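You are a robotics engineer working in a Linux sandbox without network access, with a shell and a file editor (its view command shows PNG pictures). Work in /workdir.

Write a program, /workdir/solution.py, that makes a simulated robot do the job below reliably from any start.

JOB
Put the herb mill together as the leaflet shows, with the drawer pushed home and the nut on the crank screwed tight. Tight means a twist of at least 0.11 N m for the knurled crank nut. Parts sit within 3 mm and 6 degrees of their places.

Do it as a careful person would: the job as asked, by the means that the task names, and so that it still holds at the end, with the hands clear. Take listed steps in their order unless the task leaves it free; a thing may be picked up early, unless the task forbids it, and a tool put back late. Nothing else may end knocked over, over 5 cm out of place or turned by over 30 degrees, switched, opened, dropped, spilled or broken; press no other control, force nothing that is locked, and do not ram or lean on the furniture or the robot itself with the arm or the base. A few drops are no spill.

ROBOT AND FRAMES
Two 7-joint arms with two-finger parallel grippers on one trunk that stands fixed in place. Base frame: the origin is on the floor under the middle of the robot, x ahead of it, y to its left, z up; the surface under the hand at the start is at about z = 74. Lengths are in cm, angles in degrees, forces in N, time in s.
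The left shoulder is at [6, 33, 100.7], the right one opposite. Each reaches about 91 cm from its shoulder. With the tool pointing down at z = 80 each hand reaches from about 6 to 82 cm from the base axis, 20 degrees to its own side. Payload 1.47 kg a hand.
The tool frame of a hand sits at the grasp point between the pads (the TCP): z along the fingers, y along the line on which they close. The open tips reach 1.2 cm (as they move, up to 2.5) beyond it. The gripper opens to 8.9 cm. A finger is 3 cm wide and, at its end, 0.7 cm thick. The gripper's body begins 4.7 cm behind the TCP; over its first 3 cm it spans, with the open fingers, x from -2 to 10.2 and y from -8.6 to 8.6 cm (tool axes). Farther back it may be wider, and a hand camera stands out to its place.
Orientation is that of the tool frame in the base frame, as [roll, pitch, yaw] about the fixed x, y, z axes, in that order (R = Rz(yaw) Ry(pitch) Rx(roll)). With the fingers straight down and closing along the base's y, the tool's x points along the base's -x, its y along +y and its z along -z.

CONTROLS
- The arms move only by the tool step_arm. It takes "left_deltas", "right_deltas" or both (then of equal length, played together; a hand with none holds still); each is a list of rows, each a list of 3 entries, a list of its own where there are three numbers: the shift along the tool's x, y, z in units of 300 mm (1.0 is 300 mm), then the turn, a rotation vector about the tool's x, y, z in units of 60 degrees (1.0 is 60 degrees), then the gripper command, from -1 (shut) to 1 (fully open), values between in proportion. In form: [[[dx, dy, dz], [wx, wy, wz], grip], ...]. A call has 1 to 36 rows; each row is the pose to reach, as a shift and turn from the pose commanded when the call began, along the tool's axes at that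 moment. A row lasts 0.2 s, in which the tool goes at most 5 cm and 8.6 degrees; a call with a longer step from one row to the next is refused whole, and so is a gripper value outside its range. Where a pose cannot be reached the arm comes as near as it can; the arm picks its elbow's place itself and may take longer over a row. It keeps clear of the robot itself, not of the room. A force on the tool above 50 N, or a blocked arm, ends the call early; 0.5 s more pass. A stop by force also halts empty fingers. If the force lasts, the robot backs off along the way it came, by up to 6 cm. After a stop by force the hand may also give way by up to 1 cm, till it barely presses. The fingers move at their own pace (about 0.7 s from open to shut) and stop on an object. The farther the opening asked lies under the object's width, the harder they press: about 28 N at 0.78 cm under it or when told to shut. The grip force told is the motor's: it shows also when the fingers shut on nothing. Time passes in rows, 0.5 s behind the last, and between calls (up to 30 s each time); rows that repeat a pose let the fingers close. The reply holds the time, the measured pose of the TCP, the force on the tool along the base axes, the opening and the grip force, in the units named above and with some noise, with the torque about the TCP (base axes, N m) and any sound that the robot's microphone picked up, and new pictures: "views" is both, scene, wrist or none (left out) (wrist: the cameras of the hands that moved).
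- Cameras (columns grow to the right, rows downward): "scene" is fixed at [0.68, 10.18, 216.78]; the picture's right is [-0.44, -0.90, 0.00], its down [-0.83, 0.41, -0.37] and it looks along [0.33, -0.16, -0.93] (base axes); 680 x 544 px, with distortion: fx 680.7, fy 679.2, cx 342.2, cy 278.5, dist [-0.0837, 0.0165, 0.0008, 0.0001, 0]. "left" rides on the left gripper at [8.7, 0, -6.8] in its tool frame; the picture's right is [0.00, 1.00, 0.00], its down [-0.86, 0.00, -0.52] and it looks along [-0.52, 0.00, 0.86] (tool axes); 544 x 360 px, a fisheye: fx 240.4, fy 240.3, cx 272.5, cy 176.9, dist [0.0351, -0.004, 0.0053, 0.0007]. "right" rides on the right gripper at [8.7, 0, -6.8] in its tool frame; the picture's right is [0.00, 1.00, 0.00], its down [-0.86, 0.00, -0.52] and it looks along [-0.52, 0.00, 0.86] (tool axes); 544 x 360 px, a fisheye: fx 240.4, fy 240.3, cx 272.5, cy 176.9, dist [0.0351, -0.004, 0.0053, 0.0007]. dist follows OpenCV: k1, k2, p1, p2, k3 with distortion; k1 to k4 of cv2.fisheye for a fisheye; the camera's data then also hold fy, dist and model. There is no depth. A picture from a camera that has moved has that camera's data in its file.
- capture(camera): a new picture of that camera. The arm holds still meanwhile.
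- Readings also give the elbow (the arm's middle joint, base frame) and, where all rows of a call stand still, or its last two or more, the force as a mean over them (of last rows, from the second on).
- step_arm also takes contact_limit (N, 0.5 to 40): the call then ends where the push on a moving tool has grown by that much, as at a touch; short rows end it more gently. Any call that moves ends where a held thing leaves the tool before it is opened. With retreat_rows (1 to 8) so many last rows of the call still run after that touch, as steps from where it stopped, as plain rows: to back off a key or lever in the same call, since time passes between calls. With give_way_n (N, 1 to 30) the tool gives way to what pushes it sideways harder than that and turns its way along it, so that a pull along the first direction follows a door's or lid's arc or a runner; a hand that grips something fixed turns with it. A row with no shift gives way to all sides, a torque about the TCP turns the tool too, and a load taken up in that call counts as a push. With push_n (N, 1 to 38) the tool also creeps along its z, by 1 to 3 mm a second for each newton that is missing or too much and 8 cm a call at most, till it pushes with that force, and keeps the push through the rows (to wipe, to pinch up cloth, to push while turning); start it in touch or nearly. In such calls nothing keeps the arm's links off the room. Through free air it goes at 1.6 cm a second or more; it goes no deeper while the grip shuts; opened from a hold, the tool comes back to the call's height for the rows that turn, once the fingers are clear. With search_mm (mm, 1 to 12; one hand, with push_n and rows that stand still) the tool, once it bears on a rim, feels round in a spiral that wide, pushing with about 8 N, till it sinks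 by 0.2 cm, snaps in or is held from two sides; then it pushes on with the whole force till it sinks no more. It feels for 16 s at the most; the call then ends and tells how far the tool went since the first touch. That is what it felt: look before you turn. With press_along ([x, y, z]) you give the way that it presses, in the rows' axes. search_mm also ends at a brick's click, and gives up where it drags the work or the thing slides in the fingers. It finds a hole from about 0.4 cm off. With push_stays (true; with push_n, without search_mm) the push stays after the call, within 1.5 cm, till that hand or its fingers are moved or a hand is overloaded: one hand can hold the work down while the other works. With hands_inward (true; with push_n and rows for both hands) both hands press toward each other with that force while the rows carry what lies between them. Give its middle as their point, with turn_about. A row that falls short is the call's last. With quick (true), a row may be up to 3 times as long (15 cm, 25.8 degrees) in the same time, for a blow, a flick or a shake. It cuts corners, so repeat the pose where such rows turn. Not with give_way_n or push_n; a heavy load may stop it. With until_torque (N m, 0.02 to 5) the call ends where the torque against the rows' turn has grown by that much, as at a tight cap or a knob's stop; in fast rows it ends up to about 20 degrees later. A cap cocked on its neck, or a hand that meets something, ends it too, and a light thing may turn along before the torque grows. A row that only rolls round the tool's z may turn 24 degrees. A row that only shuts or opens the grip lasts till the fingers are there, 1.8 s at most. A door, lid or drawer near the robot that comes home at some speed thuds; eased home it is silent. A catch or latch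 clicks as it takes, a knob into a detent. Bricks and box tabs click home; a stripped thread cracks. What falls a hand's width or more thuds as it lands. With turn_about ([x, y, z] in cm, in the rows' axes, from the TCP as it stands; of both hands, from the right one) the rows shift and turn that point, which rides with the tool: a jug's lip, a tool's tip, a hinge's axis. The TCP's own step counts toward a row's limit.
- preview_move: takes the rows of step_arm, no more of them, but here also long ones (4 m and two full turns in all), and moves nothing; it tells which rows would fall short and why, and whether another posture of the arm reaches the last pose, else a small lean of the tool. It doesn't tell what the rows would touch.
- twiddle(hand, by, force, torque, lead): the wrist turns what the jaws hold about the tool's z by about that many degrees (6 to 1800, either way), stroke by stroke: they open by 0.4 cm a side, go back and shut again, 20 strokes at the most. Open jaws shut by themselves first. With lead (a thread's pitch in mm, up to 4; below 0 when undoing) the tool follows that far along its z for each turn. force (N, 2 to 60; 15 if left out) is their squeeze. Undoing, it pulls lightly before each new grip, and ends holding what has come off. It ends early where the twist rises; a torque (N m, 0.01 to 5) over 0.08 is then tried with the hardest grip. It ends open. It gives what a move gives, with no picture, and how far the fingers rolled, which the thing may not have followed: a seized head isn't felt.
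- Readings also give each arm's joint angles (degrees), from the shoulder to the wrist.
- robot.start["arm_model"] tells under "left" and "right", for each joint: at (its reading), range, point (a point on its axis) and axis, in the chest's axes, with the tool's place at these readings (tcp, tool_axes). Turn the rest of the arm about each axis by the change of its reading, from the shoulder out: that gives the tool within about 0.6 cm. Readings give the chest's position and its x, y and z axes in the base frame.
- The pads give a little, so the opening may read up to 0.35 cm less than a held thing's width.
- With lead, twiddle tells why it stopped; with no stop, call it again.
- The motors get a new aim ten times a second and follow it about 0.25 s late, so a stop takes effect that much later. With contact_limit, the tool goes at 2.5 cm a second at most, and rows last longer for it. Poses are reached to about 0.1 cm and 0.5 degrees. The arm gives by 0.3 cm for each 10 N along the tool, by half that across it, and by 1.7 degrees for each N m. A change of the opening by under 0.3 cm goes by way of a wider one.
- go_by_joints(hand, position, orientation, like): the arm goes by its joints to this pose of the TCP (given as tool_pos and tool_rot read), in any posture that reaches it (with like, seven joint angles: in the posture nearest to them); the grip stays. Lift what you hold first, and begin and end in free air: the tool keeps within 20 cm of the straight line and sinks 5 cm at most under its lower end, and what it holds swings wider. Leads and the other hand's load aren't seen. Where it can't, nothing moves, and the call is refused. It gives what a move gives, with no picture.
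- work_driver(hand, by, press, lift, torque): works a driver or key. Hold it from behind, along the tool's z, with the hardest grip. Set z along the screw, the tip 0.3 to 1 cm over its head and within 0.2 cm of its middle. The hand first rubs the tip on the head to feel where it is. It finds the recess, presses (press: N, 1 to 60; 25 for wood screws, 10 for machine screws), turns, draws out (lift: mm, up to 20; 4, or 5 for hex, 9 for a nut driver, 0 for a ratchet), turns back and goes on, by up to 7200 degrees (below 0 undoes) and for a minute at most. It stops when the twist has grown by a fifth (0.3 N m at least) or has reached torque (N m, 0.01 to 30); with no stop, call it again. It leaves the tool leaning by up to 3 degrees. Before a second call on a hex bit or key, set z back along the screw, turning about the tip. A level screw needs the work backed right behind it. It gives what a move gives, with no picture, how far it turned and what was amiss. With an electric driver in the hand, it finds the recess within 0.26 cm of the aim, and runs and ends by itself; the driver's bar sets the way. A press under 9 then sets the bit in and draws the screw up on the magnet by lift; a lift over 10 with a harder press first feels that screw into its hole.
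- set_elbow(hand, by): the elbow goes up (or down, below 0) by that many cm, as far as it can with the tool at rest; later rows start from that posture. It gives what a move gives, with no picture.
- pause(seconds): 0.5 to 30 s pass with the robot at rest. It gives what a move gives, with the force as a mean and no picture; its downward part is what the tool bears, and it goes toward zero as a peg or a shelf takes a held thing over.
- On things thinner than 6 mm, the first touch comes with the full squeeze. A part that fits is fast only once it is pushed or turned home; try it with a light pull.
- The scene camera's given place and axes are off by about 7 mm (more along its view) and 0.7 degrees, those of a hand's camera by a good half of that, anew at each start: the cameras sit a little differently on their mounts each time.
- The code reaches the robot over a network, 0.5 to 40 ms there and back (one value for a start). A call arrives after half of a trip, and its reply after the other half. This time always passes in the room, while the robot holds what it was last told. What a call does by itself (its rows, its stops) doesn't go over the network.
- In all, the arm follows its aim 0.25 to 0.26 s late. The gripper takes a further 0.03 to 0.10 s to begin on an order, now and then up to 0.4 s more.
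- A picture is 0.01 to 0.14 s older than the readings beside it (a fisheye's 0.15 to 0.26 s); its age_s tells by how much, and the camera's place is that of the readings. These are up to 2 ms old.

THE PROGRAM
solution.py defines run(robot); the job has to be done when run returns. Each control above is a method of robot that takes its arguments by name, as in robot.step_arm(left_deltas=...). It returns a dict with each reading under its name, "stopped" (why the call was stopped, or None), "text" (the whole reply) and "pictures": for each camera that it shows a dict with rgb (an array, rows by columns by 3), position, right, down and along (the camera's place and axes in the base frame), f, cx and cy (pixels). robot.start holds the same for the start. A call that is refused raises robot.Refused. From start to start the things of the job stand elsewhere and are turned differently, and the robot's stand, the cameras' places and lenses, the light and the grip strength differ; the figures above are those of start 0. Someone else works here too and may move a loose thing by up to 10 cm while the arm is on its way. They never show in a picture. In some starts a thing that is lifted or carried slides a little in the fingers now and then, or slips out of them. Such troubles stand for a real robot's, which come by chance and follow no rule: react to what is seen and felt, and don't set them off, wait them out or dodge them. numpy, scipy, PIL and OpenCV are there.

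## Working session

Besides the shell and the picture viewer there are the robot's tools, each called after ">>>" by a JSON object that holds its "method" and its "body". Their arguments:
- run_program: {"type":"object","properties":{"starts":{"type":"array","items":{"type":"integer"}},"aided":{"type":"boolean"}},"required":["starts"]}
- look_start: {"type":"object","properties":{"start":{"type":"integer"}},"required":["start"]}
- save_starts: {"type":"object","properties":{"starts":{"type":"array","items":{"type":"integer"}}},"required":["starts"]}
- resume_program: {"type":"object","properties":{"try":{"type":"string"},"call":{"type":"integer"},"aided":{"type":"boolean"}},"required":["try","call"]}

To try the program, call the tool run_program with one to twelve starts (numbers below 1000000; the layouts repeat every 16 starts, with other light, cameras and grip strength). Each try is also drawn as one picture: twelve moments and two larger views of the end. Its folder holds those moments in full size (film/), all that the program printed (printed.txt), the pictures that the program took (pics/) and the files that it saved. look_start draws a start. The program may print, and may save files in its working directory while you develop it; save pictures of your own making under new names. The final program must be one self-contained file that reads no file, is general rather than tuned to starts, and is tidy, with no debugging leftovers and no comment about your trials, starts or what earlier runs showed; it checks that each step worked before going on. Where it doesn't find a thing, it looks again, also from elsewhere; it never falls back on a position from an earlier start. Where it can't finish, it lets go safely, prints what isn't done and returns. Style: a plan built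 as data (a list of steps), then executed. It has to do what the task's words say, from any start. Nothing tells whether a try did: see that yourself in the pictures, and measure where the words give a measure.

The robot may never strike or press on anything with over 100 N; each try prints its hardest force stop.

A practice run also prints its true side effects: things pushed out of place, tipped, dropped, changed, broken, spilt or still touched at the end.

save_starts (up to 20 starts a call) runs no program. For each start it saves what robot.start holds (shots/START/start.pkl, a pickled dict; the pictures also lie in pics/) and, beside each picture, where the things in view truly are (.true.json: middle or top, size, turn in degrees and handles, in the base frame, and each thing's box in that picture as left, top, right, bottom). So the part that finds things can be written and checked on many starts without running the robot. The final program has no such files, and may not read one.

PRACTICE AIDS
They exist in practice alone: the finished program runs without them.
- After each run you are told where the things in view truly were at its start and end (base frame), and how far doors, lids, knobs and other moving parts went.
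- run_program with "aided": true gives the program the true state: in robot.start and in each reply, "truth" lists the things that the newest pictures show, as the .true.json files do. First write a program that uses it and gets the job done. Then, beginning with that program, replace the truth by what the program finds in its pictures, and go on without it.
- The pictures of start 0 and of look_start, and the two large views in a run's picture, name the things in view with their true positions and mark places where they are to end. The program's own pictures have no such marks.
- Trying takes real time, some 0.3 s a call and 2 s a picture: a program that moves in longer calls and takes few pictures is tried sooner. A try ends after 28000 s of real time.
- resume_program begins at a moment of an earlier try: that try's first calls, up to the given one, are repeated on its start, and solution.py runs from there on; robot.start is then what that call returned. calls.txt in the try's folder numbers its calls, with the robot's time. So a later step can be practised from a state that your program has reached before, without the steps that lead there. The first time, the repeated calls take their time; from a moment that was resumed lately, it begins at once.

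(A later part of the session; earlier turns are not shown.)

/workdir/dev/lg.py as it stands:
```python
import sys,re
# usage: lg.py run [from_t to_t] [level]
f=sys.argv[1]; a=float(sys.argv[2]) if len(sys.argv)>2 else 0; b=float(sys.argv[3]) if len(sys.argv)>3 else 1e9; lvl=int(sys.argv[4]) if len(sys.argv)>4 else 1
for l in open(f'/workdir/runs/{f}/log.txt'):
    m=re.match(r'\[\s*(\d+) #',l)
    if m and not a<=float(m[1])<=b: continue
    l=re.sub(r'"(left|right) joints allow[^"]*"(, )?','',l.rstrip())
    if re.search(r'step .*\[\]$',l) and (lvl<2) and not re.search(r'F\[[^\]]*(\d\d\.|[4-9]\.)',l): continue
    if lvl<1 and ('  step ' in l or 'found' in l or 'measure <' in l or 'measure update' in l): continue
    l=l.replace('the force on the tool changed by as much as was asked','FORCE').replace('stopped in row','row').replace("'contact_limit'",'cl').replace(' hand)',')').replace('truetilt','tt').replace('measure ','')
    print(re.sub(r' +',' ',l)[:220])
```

```bash
cd /workdir && for r in 3 8; do python3 dev/lg.py 015_start$r 0 630 1 | grep -v "found\|genexpr\|STEP\|go_b\|present body\|put_down" | cut -c1-170; echo; done
```

```text
[ 74 #31] body [58.5 -1.31 74. ] -85.7 err [-0. -0.01 -0. 0.32] tt 0
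[ 102 #33] update hopper 0.94 [45.56 -3.56 74. ] yaw 0.0 tilt 0.0 moved [-0. 0.03 0. ] err [-0.04 0.04 0. -0. ] tt 0
[ 107 #35] update hopper 0.78 [45.58 -3.59 74. ] yaw 0.0 tilt 0.0 moved [ 0.01 -0.03 0. ] err [-0.02 0.01 0. 0. ] tt 0
[ 114 #41] PICK hopper False right lean 0 twist -7 w 5.99 goal [33. 11.5 74. ] [32.3, 19.7, 4.5, 123.1, -3.0, 37.3, 8.7] err [ 0. 0.02 -0.02 0. ] tt 0
[ 131 #48] update drawer 0.77 [67.55 30.73 74.8 ] yaw -71.9 tilt 0.0 moved [-0.01 0.02 -0. ] err [-0.05 0.03 -0. 0.1 ] tt 0
[ 134 #50] update drawer 0.56 [67.55 30.69 74.8 ] yaw -72.1 tilt 0.0 moved [-0. -0.04 -0. ] err [-0.05 -0.01 -0. -0.08] tt 0
[ 142 #57] PICK drawer True left lean 0 twist 20 w 5.59 goal [56.22 -1.48 76.2 ] [-11.8, 39.7, 17.4, 93.6, -14.6, 49.1, 29.6] err [-0.16 -0.02 0.06 0.1 ] tt 0
[ 147 #59] check_in_hand drawer 0.40 [45.47 -2.4 76.16] yaw -84.2 tilt 2.2 moved [ 0.05 0.04 -0.12] err [-0.03 0. 1.06 1.81] tt 4
[ 147 #59] check_in_hand drawer 0.64 [45.23 -2.49 75.51] yaw -85.8 tilt 2.9 moved [-0.2 -0.05 -0.27] err [-0.27 -0.09 0.41 0.16] tt 4
[ 152 #64] step slide_drawer_in/insert {cl: 3} l [46.08 -2.17 80.62] F[0.1, -0.5, -0.8] w5.59 ['row 4 (left): FORCE']
[ 156 #69] INSERTED drawer [0.06 0.63 0.04]
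[ 171 #75] step push_drawer_home {cl: 8} l [48.66 -2.02 79.83] F[-0.3, 0.1, -0.7] w0.01 ['row 19 (left): FORCE']
[ 176 #79] push_drawer_home drawer 0.77 [56.24 -1.52 76.18] yaw -85.6 tilt 0.0 moved [ 0.05 -0.08 -0.02] err [ 0.04 -0.02 -0.02 0.45] tt 0
[ 178 #81] update ring burr 0.83 [44.18 8.57 74. ] yaw -6.3 tilt 0.0 moved [ 0.02 0.06 -0. ] err [-0.02 0.07 0. 0.66] tt 0
[ 189 #84] update ring burr 0.70 [44.21 8.48 74. ] yaw -6.0 tilt 0.0 moved [ 0.03 -0.08 -0. ] err [ 0.01 -0.02 0. 0.97] tt 0
[ 197 #91] PICK ring burr True right lean 0 twist 37 w 4.53 goal [58.49 -1.27 83. ] [41.3, 33.4, 6.6, 104.8, -5.2, 42.7, -33.4] err [-0.06 -0.03 0.02 0.2 ] tt 0
[ 200 #93] check_in_hand ring burr 0.65 [58.57 -1.19 85.44] yaw -85.6 tilt 1.7 moved [ 0.1 -0.01 0.04] err [-0.03 0.01 0.14 0.4 ] tt 1
[ 200 #93] check_in_hand ring burr 0.46 [58.15 -1.25 84.78] yaw -85.6 tilt 0.2 moved [-0.32 -0.07 -0.12] err [-0.45 -0.05 -0.52 0.41] tt 1
[ 204 #96] step mount/insert {cl: 3} r [58.51 -1.28 86.34] F[0.2, -0.2, -0.8] w4.53 ['row 6 (right): FORCE']
[ 204 #96] INSERTED ring burr [-0.01 0.01 0.13]
[ 207 #99] check_seat ring burr 0.87 [58.38 -1.3 82.84] yaw -86.2 tilt 1.1 moved [-0.11 -0. -0.16] err [-0.12 -0. -0.16 -0.21] tt 0
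[ 216 #102] update spindle 0.69 [67.78 19.72 75. ] yaw 76.2 tilt 0.0 moved [-0.01 -0.01 -0. ] err [-0.02 0.02 0. -1.81] tt 0
[ 220 #104] update spindle 0.75 [67.81 19.69 75. ] yaw 78.3 tilt 0.0 moved [ 0.03 -0.03 -0. ] err [ 0.01 -0.01 0. 0.25] tt 0
[ 227 #111] PICK spindle True left lean 0 twist -0 w 1.21 goal [58.49 -1.31 81. ] [-4.9, 39.9, 23.9, 81.3, -17.5, 62.5, 10.1] err [ 0.02 0.01 -0.03 -0.1 ] tt 1
[ 230 #113] check_in_hand spindle 0.73 [58.44 -1.26 84.94] yaw 94.3 tilt 0.9 moved [ 0.07 -0.01 0.04] err [0.04 0.04 0.04 0.28] tt 1
[ 230 #113] check_in_hand spindle 0.59 [58.17 -1.26 84.58] yaw 94.3 tilt 2.2 moved [-0.2 -0.01 0.17] err [-0.23 0.04 -0.32 0.3 ] tt 1
[ 235 #115] step mount/insert {cl: 3} l [58.4 -1.29 92.06] F[0.4, -0.5, -0.3] w1.21 ['row 12 (left): FORCE']
[ 235 #115] INSERTED spindle [ 0. -0.04 0.07]
[ 237 #118] check_seat spindle 0.73 [58.5 -1.28 81.31] yaw 92.3 tilt 1.4 moved [0.01 0.01 0.31] err [-0. 0.02 0.31 -1.65] tt 0
[ 237 #118] set the spindle through the ring: the spindle is not in its seat
[ 280 #134] update spindle 0.59 [58.6 -1.05 80.89] yaw 93.2 tilt 1.4 moved [ 0.1 0.18 -0.39] err [ 0.1 0.25 -0.11 -0.82] tt 0
[ 283 #136] update spindle 0.61 [58.5 -1.24 81.23] yaw 96.1 tilt 0.9 moved [-0.1 -0.19 0.34] err [0. 0.06 0.23 2.13] tt 0
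[ 285 #138] update spindle 0.62 [58.48 -1.38 81.18] yaw 93.3 tilt 1.0 moved [-0.03 -0.14 -0.05] err [-0.02 -0.08 0.18 -0.71] tt 0
[ 292 #144] PICK spindle True right lean 0 twist 4 w 1.17 goal [58.45 -1.3 81. ] [170.2, -45.1, -119.9, 81.8, -38.7, 75.4, 17.2] err [-0.15 0.03 0.17 1.2 ] tt 1
[ 294 #146] check_in_hand spindle 0.68 [58.43 -1.33 84.82] yaw 94.8 tilt 0.5 moved [ 0.07 0.03 -0.2 ] err [-0.07 -0.03 -0.08 1.8 ] tt 0
[ 294 #146] check_in_hand spindle 0.62 [58.43 -1.32 85.07] yaw 94.8 tilt 2.1 moved [0.07 0.04 0.55] err [-0.07 -0.02 0.17 1.81] tt 0
[ 298 #149] step mount/insert {cl: 3} r [58.48 -1.33 92.2 ] F[0.1, -1.0, 0.0] w1.17 ['row 13 (right): FORCE']
[ 298 #149] INSERTED spindle [ 0. 0.08 -0.03]
[ 301 #152] check_seat spindle 0.63 [58.52 -1.37 81.18] yaw 94.3 tilt 0.9 moved [ 0.05 -0.01 0.18] err [ 0.02 -0.07 0.18 1.31] tt 0
[ 301 #152] check_seat spindle 0.63 [58.52 -1.36 81.18] yaw 94.3 tilt 0.9 moved [0. 0. 0.] err [ 0.02 -0.06 0.18 1.31] tt 0
[ 312 #156] update hopper 0.86 [33.08 11.56 74. ] yaw 30.0 tilt 0.0 moved [ 0.07 -0.01 0. ] err [-0.02 -0.04 0. 0. ] tt 0
[ 314 #158] update hopper 0.74 [33.06 11.52 74. ] yaw 30.0 tilt 0.0 moved [-0.02 -0.05 0. ] err [-0.04 -0.08 0. 0. ] tt 0
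[ 322 #165] PICK hopper True left lean 0 twist -7 w 5.91 goal [58.54 -1.35 84.2 ] [49.2, -2.9, -10.9, 153.7, -0.7, 29.6, -5.8] err [ 0.11 -0.07 0.07 0. ] tt 0
[ 326 #167] check_in_hand hopper 0.70 [58.65 -1.31 86.45] yaw 49.8 tilt 0.4 moved [-0.1 -0.01 -0.28] err [ 0.05 -0.01 0.05 -0. ] tt 0
[ 326 #167] check_in_hand hopper 0.53 [58.55 -1.27 86.29] yaw 49.8 tilt 2.0 moved [-0.2 0.04 0.06] err [-0.05 0.03 -0.11 -0. ] tt 0
[ 331 #172] step mount/insert {cl: 3} l [58.73 -1.38 89.84] F[-0.2, -1.1, 0.8] w5.91 ['row 7 (left): FORCE']
[ 331 #172] INSERTED hopper [-0.01 -0.03 0.06]
[ 334 #175] check_seat hopper 0.80 [58.66 -1.33 84.32] yaw 49.8 tilt 0.7 moved [0.05 0.05 0.12] err [ 0.06 -0.03 0.12 0. ] tt 0
[ 334 #175] check_seat spindle 0.73 [58.56 -1.36 81.18] yaw 94.3 tilt 0.4 moved [-0. 0.01 0. ] err [ 0.06 -0.06 0.18 1.26] tt 0
[ 342 #178] update cover 0.96 [ 53.39 -38.89 74.8 ] yaw 0.0 tilt 0.0 moved [-0.05 -0. -0. ] err [-0.01 0.01 0. 0. ] tt 0
[ 346 #180] update cover 0.91 [ 53.39 -38.89 74.8 ] yaw 0.0 tilt 0.0 moved [-0. -0. 0.] err [-0.01 0.01 0. 0. ] tt 0
[ 350 #184] PICK cover True right lean 0 twist 7 w 2.55 goal [58.59 -1.35 89.2 ] [-14.1, 18.3, 6.9, 126.8, -3.8, 35.1, -4.2] err [-0.03 0. 0.03 -0. ] tt 0
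[ 355 #186] check_in_hand cover 0.73 [58.64 -1.44 95.85] yaw 49.1 tilt 0.1 moved [ 0.01 -0.04 0.02] err [-0.06 -0.04 0.05 -0. ] tt 0
[ 355 #186] check_in_hand cover 0.39 [58.58 -1.51 95.01] yaw 49.1 tilt 1.6 moved [-0.05 -0.1 -0.32] err [-0.12 -0.11 -0.79 -0. ] tt 0
[ 360 #189] INSERTED cover [-0.06 0.05 -0.6 ]
[ 364 #192] step mount/insert {cl: 3} r [58.49 -1.25 93.03] F[-0.2, 0.8, 0.9] w2.55 ['row 7 (right): FORCE']
[ 364 #192] INSERTED cover [-0.07 -0. 0.04]
[ 366 #195] check_seat cover 0.79 [58.55 -1.3 89.28] yaw 49.1 tilt 0.1 moved [ 0.03 -0.02 0.08] err [ 0.05 -0.1 0.08 -0. ] tt 0
[ 366 #195] check_seat spindle 0.60 [58.54 -1.24 81.18] yaw 94.2 tilt 0.5 moved [ 0. -0. 0.] err [0.04 0.06 0.18 1.24] tt 0
[ 376 #198] update crank 0.79 [73.08 -0.6 74. ] yaw 96.6 tilt 0.0 moved [-0.05 -0. -0. ] err [-0.07 -0.03 0. -0.39] tt 0
[ 376 #198] PICK crank True False
[ 381 #200] update crank 0.66 [73.08 -0.75 74. ] yaw 96.5 tilt 0.0 moved [-0. -0.14 0. ] err [-0.07 -0.17 0. -0.55] tt 0
[ 387 #206] PICK crank False left lean 8 twist -2 w 2.36 goal [38.38 -9.48 74. ] [31.8, 56.3, -16.5, 66.9, 18.1, 51.2, -10.6] err [-0.11 -0.06 -0.01 -0.44] tt 0
[ 406 #213] update crank 0.83 [38.47 -9.46 74. ] yaw 60.6 tilt 0.0 moved [ 0.09 0.02 -0. ] err [ 0.02 -0.06 -0. 0.57] tt 0
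[ 409 #215] update crank 0.78 [38.43 -9.54 74. ] yaw 60.5 tilt 0.0 moved [-0.04 -0.08 -0. ] err [-0.02 -0.13 -0. 0.51] tt 0
[ 416 #222] PICK crank True right lean 0 twist 25 w 2.19 goal [58.56 -1.23 91.75] [7.6, 11.4, 26.8, 143.4, -12.0, 26.8, -15.9] err [-0.03 -0.15 -0. -0.3 ] tt 0
[ 420 #224] check_in_hand crank 0.70 [58.65 -1.2 95.74] yaw 4.6 tilt 0.5 moved [ 0.08 -0.04 0.04] err [-0.07 -0.07 0.04 -0.38] tt 0
[ 420 #224] check_in_hand crank 0.70 [58.65 -1.2 95.74] yaw 4.6 tilt 0.5 moved [ 0.08 -0.04 0.54] err [-0.07 -0.07 0.04 -0.38] tt 0
[ 425 #227] step mount/insert {cl: 3} r [58.55 -1.27 94.48] F[-0.6, -0.4, -0.8] w2.19 ['row 12 (right): FORCE']
[ 425 #227] INSERTED crank [-0.04 0.05 0.1 ]
[ 427 #230] check_seat crank 0.64 [58.56 -1.28 91.91] yaw 3.5 tilt 10.1 moved [-0.06 0.02 0.16] err [-0.35 0.01 1.41 0.45] tt 9
[ 427 #230] check_seat spindle 0.57 [58.57 -1.31 81.18] yaw 94.3 tilt 0.3 moved [-0. -0. 0.] err [-0.03 -0.01 0.18 1.29] tt 1
[ 431 #232] update nut 0.78 [ 51.03 -14.07 74. ] yaw -0.0 tilt 0.0 moved [-0.02 0.02 0. ] err [-0.07 0.03 -0. 0. ] tt 0
[ 436 #234] update nut 0.82 [ 51.03 -14.03 74. ] yaw -0.0 tilt 0.0 moved [ 0. 0.04 -0. ] err [-0.07 0.07 -0. 0. ] tt 0
[ 443 #241] PICK nut True right lean 0 twist -98 w 2.8 goal [58.59 -1.31 92.68] [2.9, 23.2, 19.9, 124.3, -13.9, 34.3, 108.2] err [ 0.03 0.09 0. -0. ] tt 1
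[ 449 #243] check_in_hand nut 0.80 [58.66 -1.32 95.83] yaw 163.8 tilt 0.4 moved [ 0.03 -0.03 -0.07] err [ 0.06 -0.12 -0.07 -0. ] tt 1
[ 449 #243] check_in_hand nut 0.79 [58.66 -1.33 95.83] yaw 163.8 tilt 0.2 moved [ 0.03 -0.05 0.42] err [ 0.06 -0.13 -0.07 0. ] tt 1
[ 452 #246] step start_nut/insert {cl: 3} r [58.52 -1.27 96.56] F[0.3, 0.4, 0.1] w2.8 ['row 6 (right): FORCE']
[ 452 #246] INSERTED nut [ 0.03 -0.01 -0.07]
[ 459 #249] step start_nut {cl: 2} r [58.51 -1.34 96.5 ] F[0.3, 0.2, -0.3] w2.8 ['row 5 (right): FORCE']
[ 468 #254] find_crank crank 0.71 [58.5 -1.32 91.87] yaw 0.1 tilt 8.1 moved [-0. -0.01 -0.03] err [-0.2 -0.02 1.27 0.11] tt 8
[ 468 #254] find_crank nut 0.78 [58.55 -1.36 93.41] yaw -0.0 tilt 0.0 moved [ 0.03 -0.14 -0.03] err [-0.05 -0.06 0.01 -0. ] tt 0
[ 578 #315] step tighten_nut/run_nut_down/stroke {'until_torque': 0.1} r [58.54 -1.33 95.7 ] F[0.3, -0.4, -0.2] w2.76 ['row 5 (right): the torque grew by the amount asked
[ 591 #316] twid tighten_nut/run_nut_down {'hand': 'right', 'by': 720, 'force': 15, 'torque': 0.15, 'lead': 1.25} r [58.5 -1.31 95.74] F[-0.3, -0.4, 1.0] w4.15 ['fingers 
[ 604 #323] find_crank crank 0.46 [58.48 -1.26 91.86] yaw 126.3 tilt 2.8 moved [-0.02 0.05 -0.01] err [0. 0.03 0.16 0.34] tt 0
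[ 604 #323] find_crank nut 0.80 [58.48 -1.33 92.66] yaw -0.0 tilt 0.0 moved [-0.07 0.03 -0.02] err [-0.02 -0.03 -0.04 -0. ] tt 0
[ 626 #332] find_crank crank 0.64 [58.46 -1.32 91.85] yaw -44.2 tilt 2.0 moved [-0.02 -0.06 -0.01] err [-0.08 0.01 0.15 -0.24] tt 0
[ 626 #332] find_crank nut 0.76 [58.48 -1.37 92.63] yaw -0.0 tilt 0.0 moved [-0. -0.05 -0.03] err [-0.02 0.03 -0.07 -0. ] tt 0

[ 80 #33] body [42.6 10.3 74. ] -112.2 err [ 0. 0. 0. -0.16] tt 0
[ 111 #35] update drawer 0.67 [63.64 49.73 74.8 ] yaw -88.2 tilt 0.0 moved [-0.05 -0.05 -0. ] err [-0.06 0.03 0. -0.22] tt 0
[ 111 #35] PICK drawer True False
[ 115 #37] update drawer 0.77 [63.71 49.76 74.8 ] yaw -88.3 tilt 0.0 moved [ 0.07 0.03 -0. ] err [ 0.01 0.06 -0. -0.35] tt 0
[ 123 #44] PICK drawer False left lean 0 twist -15 w 5.57 goal [31.49 -4.99 74. ] [-28.3, 36.8, 13.8, 97.8, -11.1, 47.0, -7.9] err [ 0.08 -0.03 0.03 -0.4 ] tt 0
[ 143 #51] update drawer 0.66 [31.41 -5. 74. ] yaw -149.9 tilt 0.0 moved [-0.08 -0.02 -0. ] err [ 0.01 -0. -0. 0.12] tt 0
[ 148 #53] update drawer 0.71 [31.49 -5.03 74. ] yaw -149.9 tilt 0.0 moved [ 0.08 -0.02 -0. ] err [ 0.09 -0.03 -0. 0.07] tt 0
[ 156 #60] PICK drawer True right lean 0 twist -109 w 5.58 goal [40.48 11.17 76.2 ] [-60.0, -16.9, 112.8, 145.6, 31.1, 31.6, 86.4] err [ 0.01 -0.09 0. 0. ] tt 0
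[ 159 #62] check_in_hand drawer 0.66 [30.21 15.35 76.23] yaw -112.2 tilt 0.3 moved [-0.14 0.05 0.03] err [-0.09 0.05 0.03 -0.16] tt 0
[ 159 #62] check_in_hand drawer 0.42 [30.24 15.43 75.79] yaw -111.5 tilt 0.7 moved [-0.1 0.14 0.09] err [-0.06 0.13 -0.41 0.48] tt 0
[ 163 #66] INSERTED drawer [0.12 0.51 0. ]
[ 182 #72] step push_drawer_home {cl: 8} r [33.44 14.01 79.89] F[-0.9, 0.7, 0.3] w0.0 ['row 18 (right): FORCE']
[ 189 #76] push_drawer_home drawer 0.62 [40.46 11.14 76.18] yaw -112.1 tilt 0.0 moved [ 0.02 -0.04 -0.02] err [ 0.06 0.04 -0.02 -0.13] tt 0
[ 203 #80] update ring burr 0.73 [59.84 17.59 74. ] yaw -19.4 tilt 0.0 moved [-0. 0.01 -0. ] err [ 0.04 0.09 0. 15.59] tt 0
[ 206 #82] update ring burr 0.67 [59.86 17.61 74. ] yaw 144.2 tilt 0.0 moved [0.02 0.02 0. ] err [ 0.06 0.11 0. -0.83] tt 0
[ 214 #89] PICK ring burr True left lean 0 twist -5 w 4.6 goal [42.6 10.3 83. ] [-4.9, 34.8, 23.1, 106.0, -19.5, 43.2, 8.1] err [-0.05 -0.03 0.03 -0.9 ] tt 0
[ 218 #91] check_in_hand ring burr 0.65 [42.35 10.07 85.6 ] yaw 67.7 tilt 0.4 moved [-0.03 -0.04 0.07] err [-0.05 -0.03 0.1 -0.27] tt 1
[ 218 #91] check_in_hand ring burr 0.51 [42.35 10.18 85.24] yaw 67.5 tilt 3.5 moved [-0.02 0.07 0.21] err [-0.05 0.08 -0.26 -0.51] tt 1
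[ 222 #94] step mount/insert {cl: 3} l [42.62 10.3 86.32] F[-0.4, -0.2, -1.9] w4.6 ['row 7 (left): FORCE']
[ 222 #94] INSERTED ring burr [0.05 0.03 0.14]
[ 224 #97] check_seat ring burr 0.75 [42.6 10.26 83.09] yaw 67.7 tilt 0.3 moved [-0.01 -0.06 0.09] err [ 0. -0.04 0.09 -0.33] tt 0
[ 230 #99] update spindle 0.62 [68.77 34.4 75. ] yaw 92.5 tilt 0.0 moved [-0.03 -0.01 -0. ] err [-0.03 0. 0. 0.47] tt 0
[ 234 #101] update spindle 0.69 [68.67 34.44 75. ] yaw 93.0 tilt 0.0 moved [-0.09 0.04 -0. ] err [-0.13 0.04 0. 1. ] tt 0
[ 239 #105] PICK spindle True left lean 0 twist 0 w 1.2 goal [42.62 10.26 81. ] [-19.7, 39.1, 24.9, 83.0, -17.4, 61.9, 10.2] err [-0.15 0.02 0. -0.3 ] tt 1
[ 243 #107] check_in_hand spindle 0.58 [42.69 10.14 84.71] yaw 68.0 tilt 2.1 moved [ 0.19 -0.08 -0.1 ] err [ 0.09 -0.06 -0.09 0.01] tt 1
[ 243 #107] check_in_hand spindle 0.53 [42.58 10.17 85.13] yaw 67.9 tilt 3.9 moved [ 0.08 -0.06 0.82] err [-0.02 -0.03 0.33 -0.12] tt 1
[ 246 #110] step mount/insert {cl: 3} l [42.94 10.31 93.79] F[-0.3, -0.6, -0.8] w1.2 ['row 5 (left): FORCE']
[ 250 #113] step mount/insert {cl: 3} l [42.93 10.31 92.38] F[0.8, -0.9, -1.8] w1.2 ['row 9 (left): FORCE']
[ 250 #113] INSERTED spindle [ 0.04 -0.07 0.25]
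[ 252 #116] check_seat spindle 0.62 [42.65 10.29 81.29] yaw 70.1 tilt 1.2 moved [-0.05 -0.07 0.29] err [ 0.05 -0.01 0.29 1.13] tt 0
[ 252 #116] check_seat spindle 0.62 [42.64 10.28 81.29] yaw 70.1 tilt 1.2 moved [-0. -0.01 0. ] err [ 0.04 -0.02 0.29 1.13] tt 0
[ 256 #118] update hopper 0.86 [66.09 5.8 74. ] yaw -0.0 tilt 0.0 moved [-0.01 0.05 -0. ] err [-0.01 0.1 0. 0. ] tt 0
[ 259 #120] update hopper 0.63 [66.13 5.74 74. ] yaw 0.0 tilt 0.0 moved [ 0.04 -0.06 -0. ] err [ 0.03 0.04 -0. 0. ] tt 0
[ 266 #127] PICK hopper True left lean 0 twist -6 w 5.88 goal [42.62 10.35 84.2 ] [5.1, 52.7, 29.6, 73.5, -27.1, 60.6, 8.0] err [ 0. 0.04 -0.01 -0. ] tt 0
[ 271 #129] check_in_hand hopper 0.65 [42.25 10.22 86.89] yaw -22.2 tilt 0.2 moved [ 0. -0.07 0.07] err [ 0.05 -0.08 0.09 0. ] tt 0
[ 271 #129] check_in_hand hopper 0.44 [42.16 10.32 86.64] yaw -22.2 tilt 1.0 moved [-0.09 0.03 0.32] err [-0.04 0.02 -0.16 0. ] tt 0
[ 275 #132] step mount/insert {cl: 3} l [42.67 10.3 89.55] F[-0.6, -0.3, 0.3] w5.88 ['row 7 (left): FORCE']
[ 275 #132] INSERTED hopper [0.1 0.01 0.12]
[ 277 #135] check_seat hopper 0.71 [42.61 10.29 84.14] yaw -22.2 tilt 0.5 moved [-0.09 0.04 -0.06] err [-0.09 -0.01 -0.06 0. ] tt 0
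[ 277 #135] check_seat spindle 0.56 [42.63 10.21 81.29] yaw 70.0 tilt 0.9 moved [0.01 0. 0. ] err [ 0.03 -0.09 0.29 1.03] tt 0
[ 285 #138] update cover 0.94 [ 56.66 -26.48 74.8 ] yaw -0.0 tilt 0.0 moved [0.04 0.01 0. ] err [0.06 0.02 0. 0. ] tt 0
[ 288 #140] update cover 0.88 [ 56.65 -26.46 74.8 ] yaw -0.0 tilt 0.0 moved [-0.01 0.03 -0. ] err [ 0.05 0.04 -0. -0. ] tt 0
[ 295 #146] PICK cover True right lean 0 twist -7 w 2.58 goal [42.6 10.28 89.2 ] [-5.6, 23.6, 13.2, 119.1, -8.2, 38.0, 13.0] err [0.04 0.03 0.03 0. ] tt 0
[ 299 #148] check_in_hand cover 0.75 [42.71 10.19 95.97] yaw 67.6 tilt 0.4 moved [ 0. -0.04 0.03] err [ 0.01 -0.01 0.07 0. ] tt 0
[ 299 #148] check_in_hand cover 0.39 [42.68 10.13 95.61] yaw 67.6 tilt 3.7 moved [-0.03 -0.1 0.17] err [-0.02 -0.07 -0.29 -0. ] tt 0
[ 306 #152] INSERTED cover [-0.06 0.18 -0.41]
[ 310 #157] step mount/insert {cl: 3} r [42.61 10.31 93.04] F[0.1, 0.5, -0.1] w2.58 ['row 7 (right): FORCE']
[ 310 #157] INSERTED cover [0.01 0.01 0.06]
[ 313 #160] check_seat cover 0.78 [42.63 10.32 89.22] yaw 67.6 tilt 0.2 moved [0.01 0. 0.02] err [0.03 0.02 0.02 0. ] tt 0
[ 313 #160] check_seat spindle 0.50 [42.66 10.23 81.29] yaw 70.1 tilt 0.4 moved [ 0. -0. -0.] err [ 0.06 -0.07 0.29 1.13] tt 0
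[ 316 #162] update crank 0.80 [42.97 -7.16 74. ] yaw -119.2 tilt 0.0 moved [ 0.03 0.02 -0. ] err [-0.02 0.01 0. -0.24] tt 0
[ 326 #165] update crank 0.76 [42.98 -7.16 74. ] yaw -119.1 tilt 0.0 moved [ 0.01 -0. -0. ] err [-0.01 0.01 0. -0.1 ] tt 0
[ 332 #171] PICK crank True left lean 0 twist -72 w 2.19 goal [42.63 10.3 91.75] [11.0, 39.1, 40.1, 108.4, -34.9, 45.7, -49.0] err [ 0.06 0.04 -0.05 -0.3 ] tt 0
[ 336 #173] check_in_hand crank 0.66 [42.65 10.11 96.01] yaw -19.8 tilt 0.5 moved [ 0.01 -0.03 0.17] err [-0.07 -0.06 0.21 0.21] tt 1
[ 336 #173] check_in_hand crank 0.55 [42.89 10.03 95.51] yaw -19.9 tilt 3.8 moved [ 0.24 -0.11 0.17] err [ 0.17 -0.14 -0.29 0.14] tt 1
[ 342 #177] step mount/insert {cl: 3} l [42.85 10.41 95.06] F[-0.5, -0.3, 0.2] w2.19 ['row 9 (left): FORCE']
[ 346 #181] step mount/insert {cl: 3} l [42.75 10.23 94.37] F[0.8, 0.0, -0.5] w2.19 ['row 7 (left): FORCE']
[ 346 #181] INSERTED crank [ 0.1 -0.08 0.12]
[ 348 #184] check_seat crank 0.61 [42.67 10.25 91.81] yaw -21.7 tilt 10.6 moved [-0.09 0.05 0.06] err [-0.37 0.13 1.31 -0.66] tt 10
[ 348 #184] check_seat spindle 0.58 [42.71 10.22 81.29] yaw 70.1 tilt 1.1 moved [ 0. -0. 0.] err [ 0.01 -0.08 0.29 1.09] tt 1
[ 358 #187] update nut 0.85 [74. -7. 74.] yaw -0.0 tilt 0.0 moved [-0.02 -0.06 -0. ] err [-0. -0.1 -0. -0. ] tt 0
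[ 358 #187] PICK nut True False
[ 362 #189] update nut 0.57 [73.93 -6.99 74. ] yaw -0.0 tilt 0.0 moved [-0.06 0.02 -0. ] err [-0.07 -0.09 -0. 0. ] tt 0
[ 369 #196] PICK nut False right lean 16 twist -21 w 2.79 goal [ 58. -36.75 74. ] [20.8, 54.0, 2.3, 73.8, -12.3, 38.2, 30.6] err [-0.07 -0.03 -0.09 0. ] tt 0
[ 381 #202] update nut 0.60 [ 58.01 -36.89 74. ] yaw -30.0 tilt 0.0 moved [ 0. -0.14 -0. ] err [-0.19 0.01 -0. 0. ] tt 0
[ 384 #204] update nut 0.71 [ 58.2 -36.91 74. ] yaw -30.0 tilt 0.0 moved [ 0.19 -0.02 -0. ] err [-0. -0.01 -0. 0. ] tt 0
[ 391 #211] PICK nut True right lean 0 twist 4 w 2.81 goal [42.67 10.29 92.68] [2.6, 27.3, -7.2, 115.8, 5.5, 37.3, -8.4] err [ 0.02 -0.01 -0.04 -0. ] tt 0
[ 396 #213] check_in_hand nut 0.87 [42.68 10.17 96.1 ] yaw 77.6 tilt 1.9 moved [ 0.05 -0.17 -0.05] err [-0.02 -0.13 -0.1 0. ] tt 0
[ 396 #213] check_in_hand nut 0.43 [42.59 10.32 95.67] yaw 77.6 tilt 1.5 moved [-0.04 -0.02 0.01] err [-0.11 0.02 -0.53 -0. ] tt 0
[ 402 #218] step start_nut/insert {cl: 3} r [42.87 10.23 96.54] F[-0.1, 0.3, 0.1] w2.81 ['row 7 (right): FORCE']
[ 402 #218] INSERTED nut [-0.11 -0.05 -0.07]
[ 409 #221] step start_nut {cl: 2} r [42.89 10.21 96.45] F[0.0, -0.1, -0.1] w2.81 ['row 5 (right): FORCE']
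[ 417 #226] find_crank crank 0.71 [42.74 10.29 91.76] yaw -24.1 tilt 9.2 moved [ 0.18 -0.03 -0.05] err [-0.18 0.08 1.16 -0.09] tt 9
[ 417 #226] find_crank nut 0.86 [42.74 10.25 93.42] yaw -0.0 tilt 0.0 moved [-0.04 -0.26 -0.02] err [ 0.04 -0.05 0.02 -0. ] tt 1
[ 521 #281] step tighten_nut/run_nut_down/stroke {'until_torque': 0.1} r [42.69 10.35 95.73] F[-1.4, 0.0, 4.3] w2.77 []
[ 533 #289] step tighten_nut/run_nut_down/stroke {'until_torque': 0.1} r [42.68 10.26 95.57] F[-0.2, 0.2, 0.6] w2.77 ['row 4 (right): the torque grew by the amount asked'
[ 546 #290] twid tighten_nut/run_nut_down {'hand': 'right', 'by': 720, 'force': 15, 'torque': 0.15, 'lead': 1.25} r [42.64 10.23 95.56] F[0.5, -0.4, -0.4] w4.16 ['fingers
[ 560 #297] find_crank crank 0.63 [42.69 10.17 91.79] yaw 129.3 tilt 3.1 moved [-0.05 -0.12 0.02] err [ 0.06 -0.16 0.09 0.34] tt 0
[ 560 #297] find_crank nut 0.80 [42.59 10.26 92.66] yaw -0.0 tilt 0.0 moved [-0.14 0.01 -0.02] err [-0.01 -0.04 -0.04 -0. ] tt 0
[ 584 #306] find_crank crank 0.75 [42.55 10.26 91.76] yaw -40.7 tilt 1.3 moved [-0.14 0.09 -0.02] err [-0.05 -0.06 0.06 0.34] tt 0
[ 584 #306] find_crank nut 0.85 [42.57 10.25 92.65] yaw -0.0 tilt 0.0 moved [-0.02 -0.01 -0.01] err [-0.03 -0.05 -0.05 -0. ] tt 0
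[ 604 #318] find_crank crank 0.71 [42.6 10.24 91.73] yaw -108.6 tilt 0.9 moved [ 0.05 -0.03 -0.03] err [ 0.06 -0.08 0.03 -0.59] tt 0
[ 604 #318] find_crank nut 0.86 [42.56 10.26 92.64] yaw -0.0 tilt 0.0 moved [-0.02 0.02 -0.01] err [-0.04 -0.04 -0.06 -0. ] tt 0
[ 620 #324] inspect hopper 0.52 [42.77 10.35 84.7 ] yaw -112.1 tilt 0.5 moved [ 0.21 -0. 0.5 ] err [ 0.07 0.05 0.5 -0. ] tt 0
[ 620 #324] check the finished mill: the hopper is not in its place
```

```bash
cd /workdir && ls && wc -l src/* dev/*.py && cat build.sh && cat src/1_core.py src/2_shapes.py src/2b_parts.py
```

```text
build.sh
dev
pics
runs
shots
solution.py
src
start0
   104 src/1_core.py
   119 src/2_shapes.py
    95 src/2b_parts.py
   219 src/3_vision.py
   133 src/4_arms.py
   212 src/5_scene.py
   229 src/6_planning.py
   619 src/7_job.py
    57 dev/base0.py
   106 dev/base1.py
    43 dev/col1.py
    12 dev/elb.py
    33 dev/exp1.py
    27 dev/exp2.py
    21 dev/exp3.py
    31 dev/exp4.py
    53 dev/exp5.py
    88 dev/exp6.py
    71 dev/exp7.py
   106 dev/exp8.py
   148 dev/fake.py
   122 dev/fit0.py
    35 dev/geo.py
    73 dev/harness.py
    31 dev/ik.py
    14 dev/kin.py
    15 dev/lay.py
    11 dev/lg.py
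    19 dev/m1.py
    21 dev/m2.py
    23 dev/m3.py
    22 dev/m4.py
     8 dev/m5.py
    45 dev/m6.py
    15 dev/m7.py
     9 dev/mont.py
    37 dev/off.py
     3 dev/sub.py
    12 dev/t1.py
    18 dev/t2.py
    20 dev/t3.py
    22 dev/t4.py
    41 dev/t5.py
    23 dev/t6.py
    16 dev/t7.py
    19 dev/t8.py
  3200 total
#!/bin/bash
cd /workdir
cat src/1_core.py src/2_shapes.py src/2b_parts.py src/3_vision.py src/4_arms.py src/5_scene.py src/6_planning.py src/7_job.py > solution.py
[ "$1" = dev ] && cat dev/harness.py >> solution.py
python3 -c "import ast;ast.parse(open('solution.py').read())" && wc -l solution.py
"""Puts the herb mill together with two arms and their hand cameras.

Lengths are in cm, angles in degrees and forces in N. A pose is a 4 x 4 matrix in the base frame.
The job is the list PLAN at the end of this file; run() executes it step by step.
"""
from contextlib import suppress
from dataclasses import dataclass
from functools import lru_cache
from itertools import product

import cv2
import numpy as np

TABLE = 74.0
HANDS = ("left", "right")
SIDE = {"left": 1, "right": -1}
OTHER = {"left": "right", "right": "left"}
UP = np.array([0.0, 0.0, 1.0])


class Setback(Exception):
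    """A step did not work out. The plan looks at the table again and repeats the step."""


# ---------------------------------------------------------------------------------------- poses

def shift(x=0.0, y=0.0, z=0.0):
    pose = np.eye(4)
    pose[:3, 3] = x, y, z
    return pose


def turn(x=0.0, y=0.0, z=0.0):
    """The pose that turns by a rotation vector."""
    pose = np.eye(4)
    pose[:3, :3] = cv2.Rodrigues(np.radians(np.array([x, y, z], float)))[0]
    return pose


def turn_of(pose):
    return np.degrees(cv2.Rodrigues(np.ascontiguousarray(pose[:3, :3]))[0].ravel())


def inverse(pose):
    back = np.eye(4)
    back[:3, :3] = pose[:3, :3].T
    back[:3, 3] = -pose[:3, 3] @ pose[:3, :3]
    return back


def place(pose, points):
    return np.asarray(points, float) @ pose[:3, :3].T + pose[:3, 3]


def origin(pose):
    return pose[:3, 3]


def norm(vectors):
    return np.linalg.norm(vectors, axis=-1)


def wrap(angle, period=360):
    return (angle + period / 2) % period - period / 2


def heading(vector):
    return np.degrees(np.arctan2(vector[1], vector[0]))


def towards(angle):
    return np.array([np.cos(np.radians(angle)), np.sin(np.radians(angle)), 0.0])


def angle_between(a, b):
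    return np.degrees(np.arccos(np.clip(a @ b, -1, 1)))


def standing(x, y, yaw=0.0, z=TABLE):
    return shift(x, y, z) @ turn(z=yaw)


def yaw_of(pose):
    return heading(pose[:3, 0])


def tilt_of(pose):
    return angle_between(pose[:3, 2], UP)


def pointing(yaw=0.0, lean=(0.0, 0.0, 0.0)):
    """A tool that points down with its camera towards yaw, then leans by a level rotation vector."""
    return turn(*lean) @ turn(z=yaw) @ turn(x=180)


def leaning(angle, bearing):
    """The lean that swings the fingers of such a tool towards a bearing."""
    return angle * towards(bearing - 90)


def yaw_and_lean(tool):
    axis = np.cross(-UP, tool[:3, 2])
    lean = axis / max(norm(axis), 1e-9) * angle_between(tool[:3, 2], -UP)
    return yaw_of(turn(*-lean) @ tool), lean


# --------------------------------------------------------------------------------------- shapes

EDGE_SPACING = 0.3


def spread(length, least=3):
    """Evenly spaced fractions of a line or circle."""
    count = max(least, int(length / EDGE_SPACING))
    return (np.arange(count) + 0.5) / count


class Box:
    """A block given by its ranges along x, y and z; a single number stands for plus and minus that."""

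    def __init__(self, x, y, z):
        self.low, self.high = np.array([(-v, v) if np.isscalar(v) else v for v in (x, y, z)], float).T

    def holds(self, points, margin=0.0):
        return np.all((points > self.low - margin) & (points < self.high + margin), axis=-1)

    def corners(self):
        return np.array(list(product(*zip(self.low, self.high))))

    def creases(self):
        for axis, a, b in product(range(3), (self.low, self.high), (self.low, self.high)):
            length = (self.high - self.low)[axis]
            points = np.zeros((len(spread(length)), 3))
            points[:, axis] = self.low[axis] + length * spread(length)
            points[:, axis - 1], points[:, axis - 2] = a[axis - 1], b[axis - 2]
            yield points, np.tile(np.eye(3)[axis], (len(points), 1))

    def outlines(self, eye):
        return ()


class Lathe:
    """A turned solid given by (radius, height) pairs, with an optional bore and a slot along x."""

    def __init__(self, outer, bore=(), pose=np.eye(4), slot=0.0):
        self.outer, self.bore = np.array(outer, float), np.array(bore, float).reshape(-1, 2)
        self.pose, self.back, self.slot = pose, inverse(pose), slot

    def holds(self, points, margin=0.0):
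        x, y, z = np.moveaxis(place(self.back, points), -1, 0)
        radius = np.hypot(x, y)
        inside = (z > self.outer[0, 1] - margin) & (z < self.outer[-1, 1] + margin)
        inside &= radius < np.interp(z, self.outer[:, 1], self.outer[:, 0]) + margin
        if len(self.bore):
            inside &= radius > np.interp(z, self.bore[:, 1], self.bore[:, 0]) - margin
        return inside & (np.abs(y) >= self.slot - margin) if self.slot else inside

    def creases(self):
        for radius, z in np.vstack([self.outer, self.bore]):
            a = 2 * np.pi * spread(2 * np.pi * radius, least=16)
            points = np.c_[radius * np.cos(a), radius * np.sin(a), np.full_like(a, z)]
            along = np.c_[-np.sin(a), np.cos(a), 0 * a]
            kept = np.abs(points[:, 1]) >= self.slot
            yield place(self.pose, points[kept]), along[kept] @ self.pose[:3, :3].T

    def outlines(self, eye):
        """The lines at which the round sides turn away from an eye."""
        eye = place(self.back, eye)
        for (r0, z0), (r1, z1) in zip(self.outer, self.outer[1:]):
            if z1 - z0 < 0.3 or self.slot:
                continue
            cosine = (r0 + (r1 - r0) / (z1 - z0) * (eye[2] - z0)) / max(norm(eye[:2]), 1e-6)
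            for side in (1, -1) if abs(cosine) < 1 else ():
                out = towards(heading(eye) + side * np.degrees(np.arccos(cosine)))
                a, b = place(self.pose, [r0 * out + z0 * UP, r1 * out + z1 * UP])
                t = spread(z1 - z0)[:, None]
                yield a + t * (b - a), np.tile((b - a) / norm(b - a), (len(t), 1))


class Shape:
    """A union of solids with the edges that a camera can see on it."""
    RAY = np.r_[0.12:5:0.14, 5:16:0.45]

    def __init__(self, *solids):
        self.solids = solids
        points, along = (np.vstack(column) for column in zip(*(e for s in solids for e in s.creases())))
        across = np.cross(along, [0.53, 0.31, 0.79])
        across /= norm(across)[:, None]
        a = np.arange(16)[:, None, None] * np.pi / 8
        ring = points + 0.07 * (np.cos(a) * across + np.sin(a) * np.cross(along, across))
        filled = self.holds(ring).sum(axis=0)
        sharp = (filled > 1) & (filled < 15) & (np.abs(filled - 8) > 1)
        self.points, self.along = points[sharp], along[sharp]
        self.low, self.high = points.min(axis=0), points.max(axis=0)
        self.middle = (self.low + self.high) / 2

    def holds(self, points, margin=0.0):
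        return np.any([solid.holds(points, margin) for solid in self.solids], axis=0)

    def edges(self, eye):
        lines = [(self.points, self.along)] + [e for solid in self.solids for e in solid.outlines(eye)]
        return tuple(np.vstack(column) for column in zip(*lines))

    def hides(self, points, eye):
        """Which of the points this shape covers from an eye, all in the shape's own frame."""
        way = (eye - points) / norm(eye - points)[:, None]
        with np.errstate(divide="ignore", invalid="ignore"):
            walls = (np.array([self.low, self.high])[:, None] - points) / way
        enter, leave = np.maximum(walls.min(axis=0).max(axis=1), 0), walls.max(axis=0).min(axis=1)
        hidden = enter < np.minimum(leave, norm(eye - points))
        steps = self.RAY[self.RAY < norm(self.high - self.low)]
        rays = points[hidden, None] + way[hidden, None] * (enter[hidden, None] + steps)[..., None]
        hidden[hidden] = self.holds(rays, -0.03).any(axis=1)
        return hidden

    @lru_cache(maxsize=None)
    def skin(self, spacing):
        """Points all over the surface."""
        axes = [np.linspace(a + 0.01, b - 0.01, int((b - a) / spacing) + 2) for a, b in zip(self.low, self.high)]
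        grid = np.stack(np.meshgrid(*axes, indexing="ij"), axis=-1)
        full = np.pad(self.holds(grid, 0.04), 1)
        buried = np.all([np.roll(full, by, axis) for by in (1, -1) for axis in range(3)], axis=0)
        return grid[(full & ~buried)[1:-1, 1:-1, 1:-1]]


# ---------------------------------------------------------------------------- the mill and the hand

BODY, DRAWER, RING, SPINDLE = "body", "drawer", "ring burr", "spindle"
HOPPER, COVER, CRANK, NUT = "hopper", "cover", "crank", "nut"

COLLAR = Lathe([(2.78, 9), (2.78, 9.7)], [(2.35, 9), (2.35, 9.7)], slot=0.5)
LUGS = Box((2.2, 2.85), 0.35, (0, 0.58)), Box((-2.85, -2.2), 0.35, (0, 0.58))

# Each origin is at the foot. The body's mouth and the drawer's knob face -y, the crank's arm is along x.
SHAPES = {
    BODY: Shape(Box(6.58, 6.58, (0, 1.1)), Box(5.18, 5.18, (1.1, 7)), Box(5.45, 5.45, (7, 9)), COLLAR),
    DRAWER: Shape(Box(3.6, (-3.66, -2.91), (0, 4.4)), Box(2.42, (-2.91, 5.55), (0, 0.37)),
                  Box((2.42, 2.8), (-2.91, 6.1), (0, 3.88)), Box((-2.8, -2.42), (-2.91, 6.1), (0, 3.88)),
                  Box(2.42, (5.55, 6.1), (0, 3.88)),
                  Lathe([(0.48, 3.66), (0.48, 4.72), (0.98, 4.73), (0.98, 6.07)], pose=shift(z=2.15) @ turn(x=90))),
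    RING: Shape(Lathe([(2.25, 0), (2.25, 2.2)], [(1.58, 0), (1.77, 2.2)]), *LUGS),
    SPINDLE: Shape(Lathe([(0.48, 0), (0.48, 2)]), Lathe([(1.45, 2), (1.45, 2.2), (0.7, 4.1)]),
                   Lathe([(0.58, 4.1), (0.58, 10.74)]), Box(0.41, 0.41, (10.74, 11.67)),
                   Lathe([(0.38, 11.67), (0.38, 12.85), (0.3, 12.96)])),
    HOPPER: Shape(Lathe([(2.67, 0), (2.67, 1.45), (3, 2.6), (3, 5.6)],
                        [(2.42, 0), (2.42, 0.9), (1.85, 0.91), (1.85, 1.04), (2.38, 1.39), (2.75, 2.6), (2.75, 5.6)])),
    COVER: Shape(Lathe([(2.6, 0), (2.6, 0.57), (3, 0.58), (3, 1.08), (1.31, 1.09), (1.31, 2.44)],
                       [(0.61, 0), (0.61, 2.44)])),
    CRANK: Shape(Box(1.08, (0.48, 1.08), (0, 0.9)), Box(1.08, (-1.08, -0.48), (0, 0.9)),
                 Box((0.48, 1.08), 0.48, (0, 0.9)), Box((-1.08, -0.48), 0.48, (0, 0.9)), Box((1.08, 8), 0.72, (0, 0.3)),
                 Lathe([(1, 0.3), (1.2, 1), (1.2, 3.3), (0.8, 3.8)], pose=shift(x=7.35))),
    NUT: Shape(Lathe([(1, 0), (1, 0.49), (1.4, 0.5), (1.4, 1.47), (1.22, 1.79)])),
}
STAND = Shape(Lathe([(2.6, -0.2), (2.6, 2)]))
BOARD_FLOOR, BOARD_RIM, STAND_FLOOR, TALLEST_PART = 0.8, 1.1, 1.0, 14.0
BOARD = Shape(Box(13.5, 10, (0, BOARD_RIM)))

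# The small features that tell how a thing is turned, and the turns to try.
DETAILS = {BODY: (Shape(COLLAR), (0, 90)), RING: (Shape(*LUGS), range(0, 180, 6))}


@dataclass(frozen=True)
class Grip:
    """A way to take a part: where in its own frame the finger tips go, and with which yaws."""
    spot: tuple
    heights: tuple
    width: float
    opening: float
    yaws: tuple = tuple(range(0, 360, 15))


@dataclass(frozen=True)
class Part:
    """How a part goes into the mill, in the body's frame. It is fitted in the first of its grips."""
    seat: tuple
    lead_in: float
    yaws: tuple
    grips: tuple
    lean: float = 0
    twists: tuple = ()
    way: tuple = (0, 0, -1)
    nose: tuple = (0, 0, 0)


ROUND, SQUARELY = tuple(range(0, 360, 45)), (0, 90, 180, 270)
PARTS = {
    DRAWER: Part((0, -2.29, 2.2), 9.3, (0,), (Grip((0, -1.2), (1.5, 2.2), 5.6, 8, (90, 270)),
                                              Grip((0, 5.83), (1.8,), 0.55, 3, (0, 180))),
                 way=(0, 1, 0), nose=(0, 6.1, 0)),
    RING: Part((0, 0, 9), 1.0, (0, 180), (Grip((0, 0), (0.9, 1.3), 4.5, 7),), twists=(3, -3, 7, -7)),
    SPINDLE: Part((0, 0, 7), 2.6, SQUARELY, (Grip((0, 0), (8.5,), 1.2, 4),), lean=60),
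    HOPPER: Part((0, 0, 10.2), 1.3, ROUND, (Grip((0, 0), (3.2, 3.9), 6, 8.4),)),
    COVER: Part((0, 0, 15.2), 5.1, ROUND, (Grip((0, 0), (1.3, 1.6, 1.85), 2.6, 5),)),
    CRANK: Part((0, 0, 17.75), 2.5, SQUARELY, (Grip((0, 0), (0.15, 0.4), 2.2, 4.7, (0, 180)),
                                               Grip((7.35, 0), (1.5,), 2.4, 5)), twists=(12, -12, 25, -25, 40)),
    NUT: Part((0, 0, 18.68), 1.7, ROUND, (Grip((0, 0), (0.55, 0.8), 2.8, 5),)),
}

FULL_OPENING = 8.9


def tip(width):
    """How far the finger tips reach beyond the TCP at an opening."""
    return float(np.interp(width, [0.35, 1.46, 3, 4.5, 6, 7.46, 8.9], [2.48, 2.54, 2.5, 2.35, 2.1, 1.74, 1.24]))


def finger_blocks(width):
    """Both fingers with their linkage, in the tool frame."""
    half, end = width / 2, tip(width)
    sizes = [(1.5, 0.8, (end - 3.3, end)), (1.6, 2.0, (end - 4.8, end - 3.3)), (1.7, 4.2, (-4.7, end - 4.8))]
    return [Box(x, sorted((side * half, side * (half + thick))), z) for x, thick, z in sizes for side in (1, -1)]


@lru_cache(maxsize=None)
def hand_cloud(width):
    """Points all over the fingers, the gripper's body and the wrist, in the tool frame."""
    body = Box((-2, 10.2), 8.6, (-7.7, -4.7)), Box((-4.5, 11), 8.6, (-12, -7.7)), Box(5, 5, (-24, -12))
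    return np.vstack([Shape(box).skin(0.6) for box in finger_blocks(width)] + [Shape(box).skin(1.1) for box in body])
```

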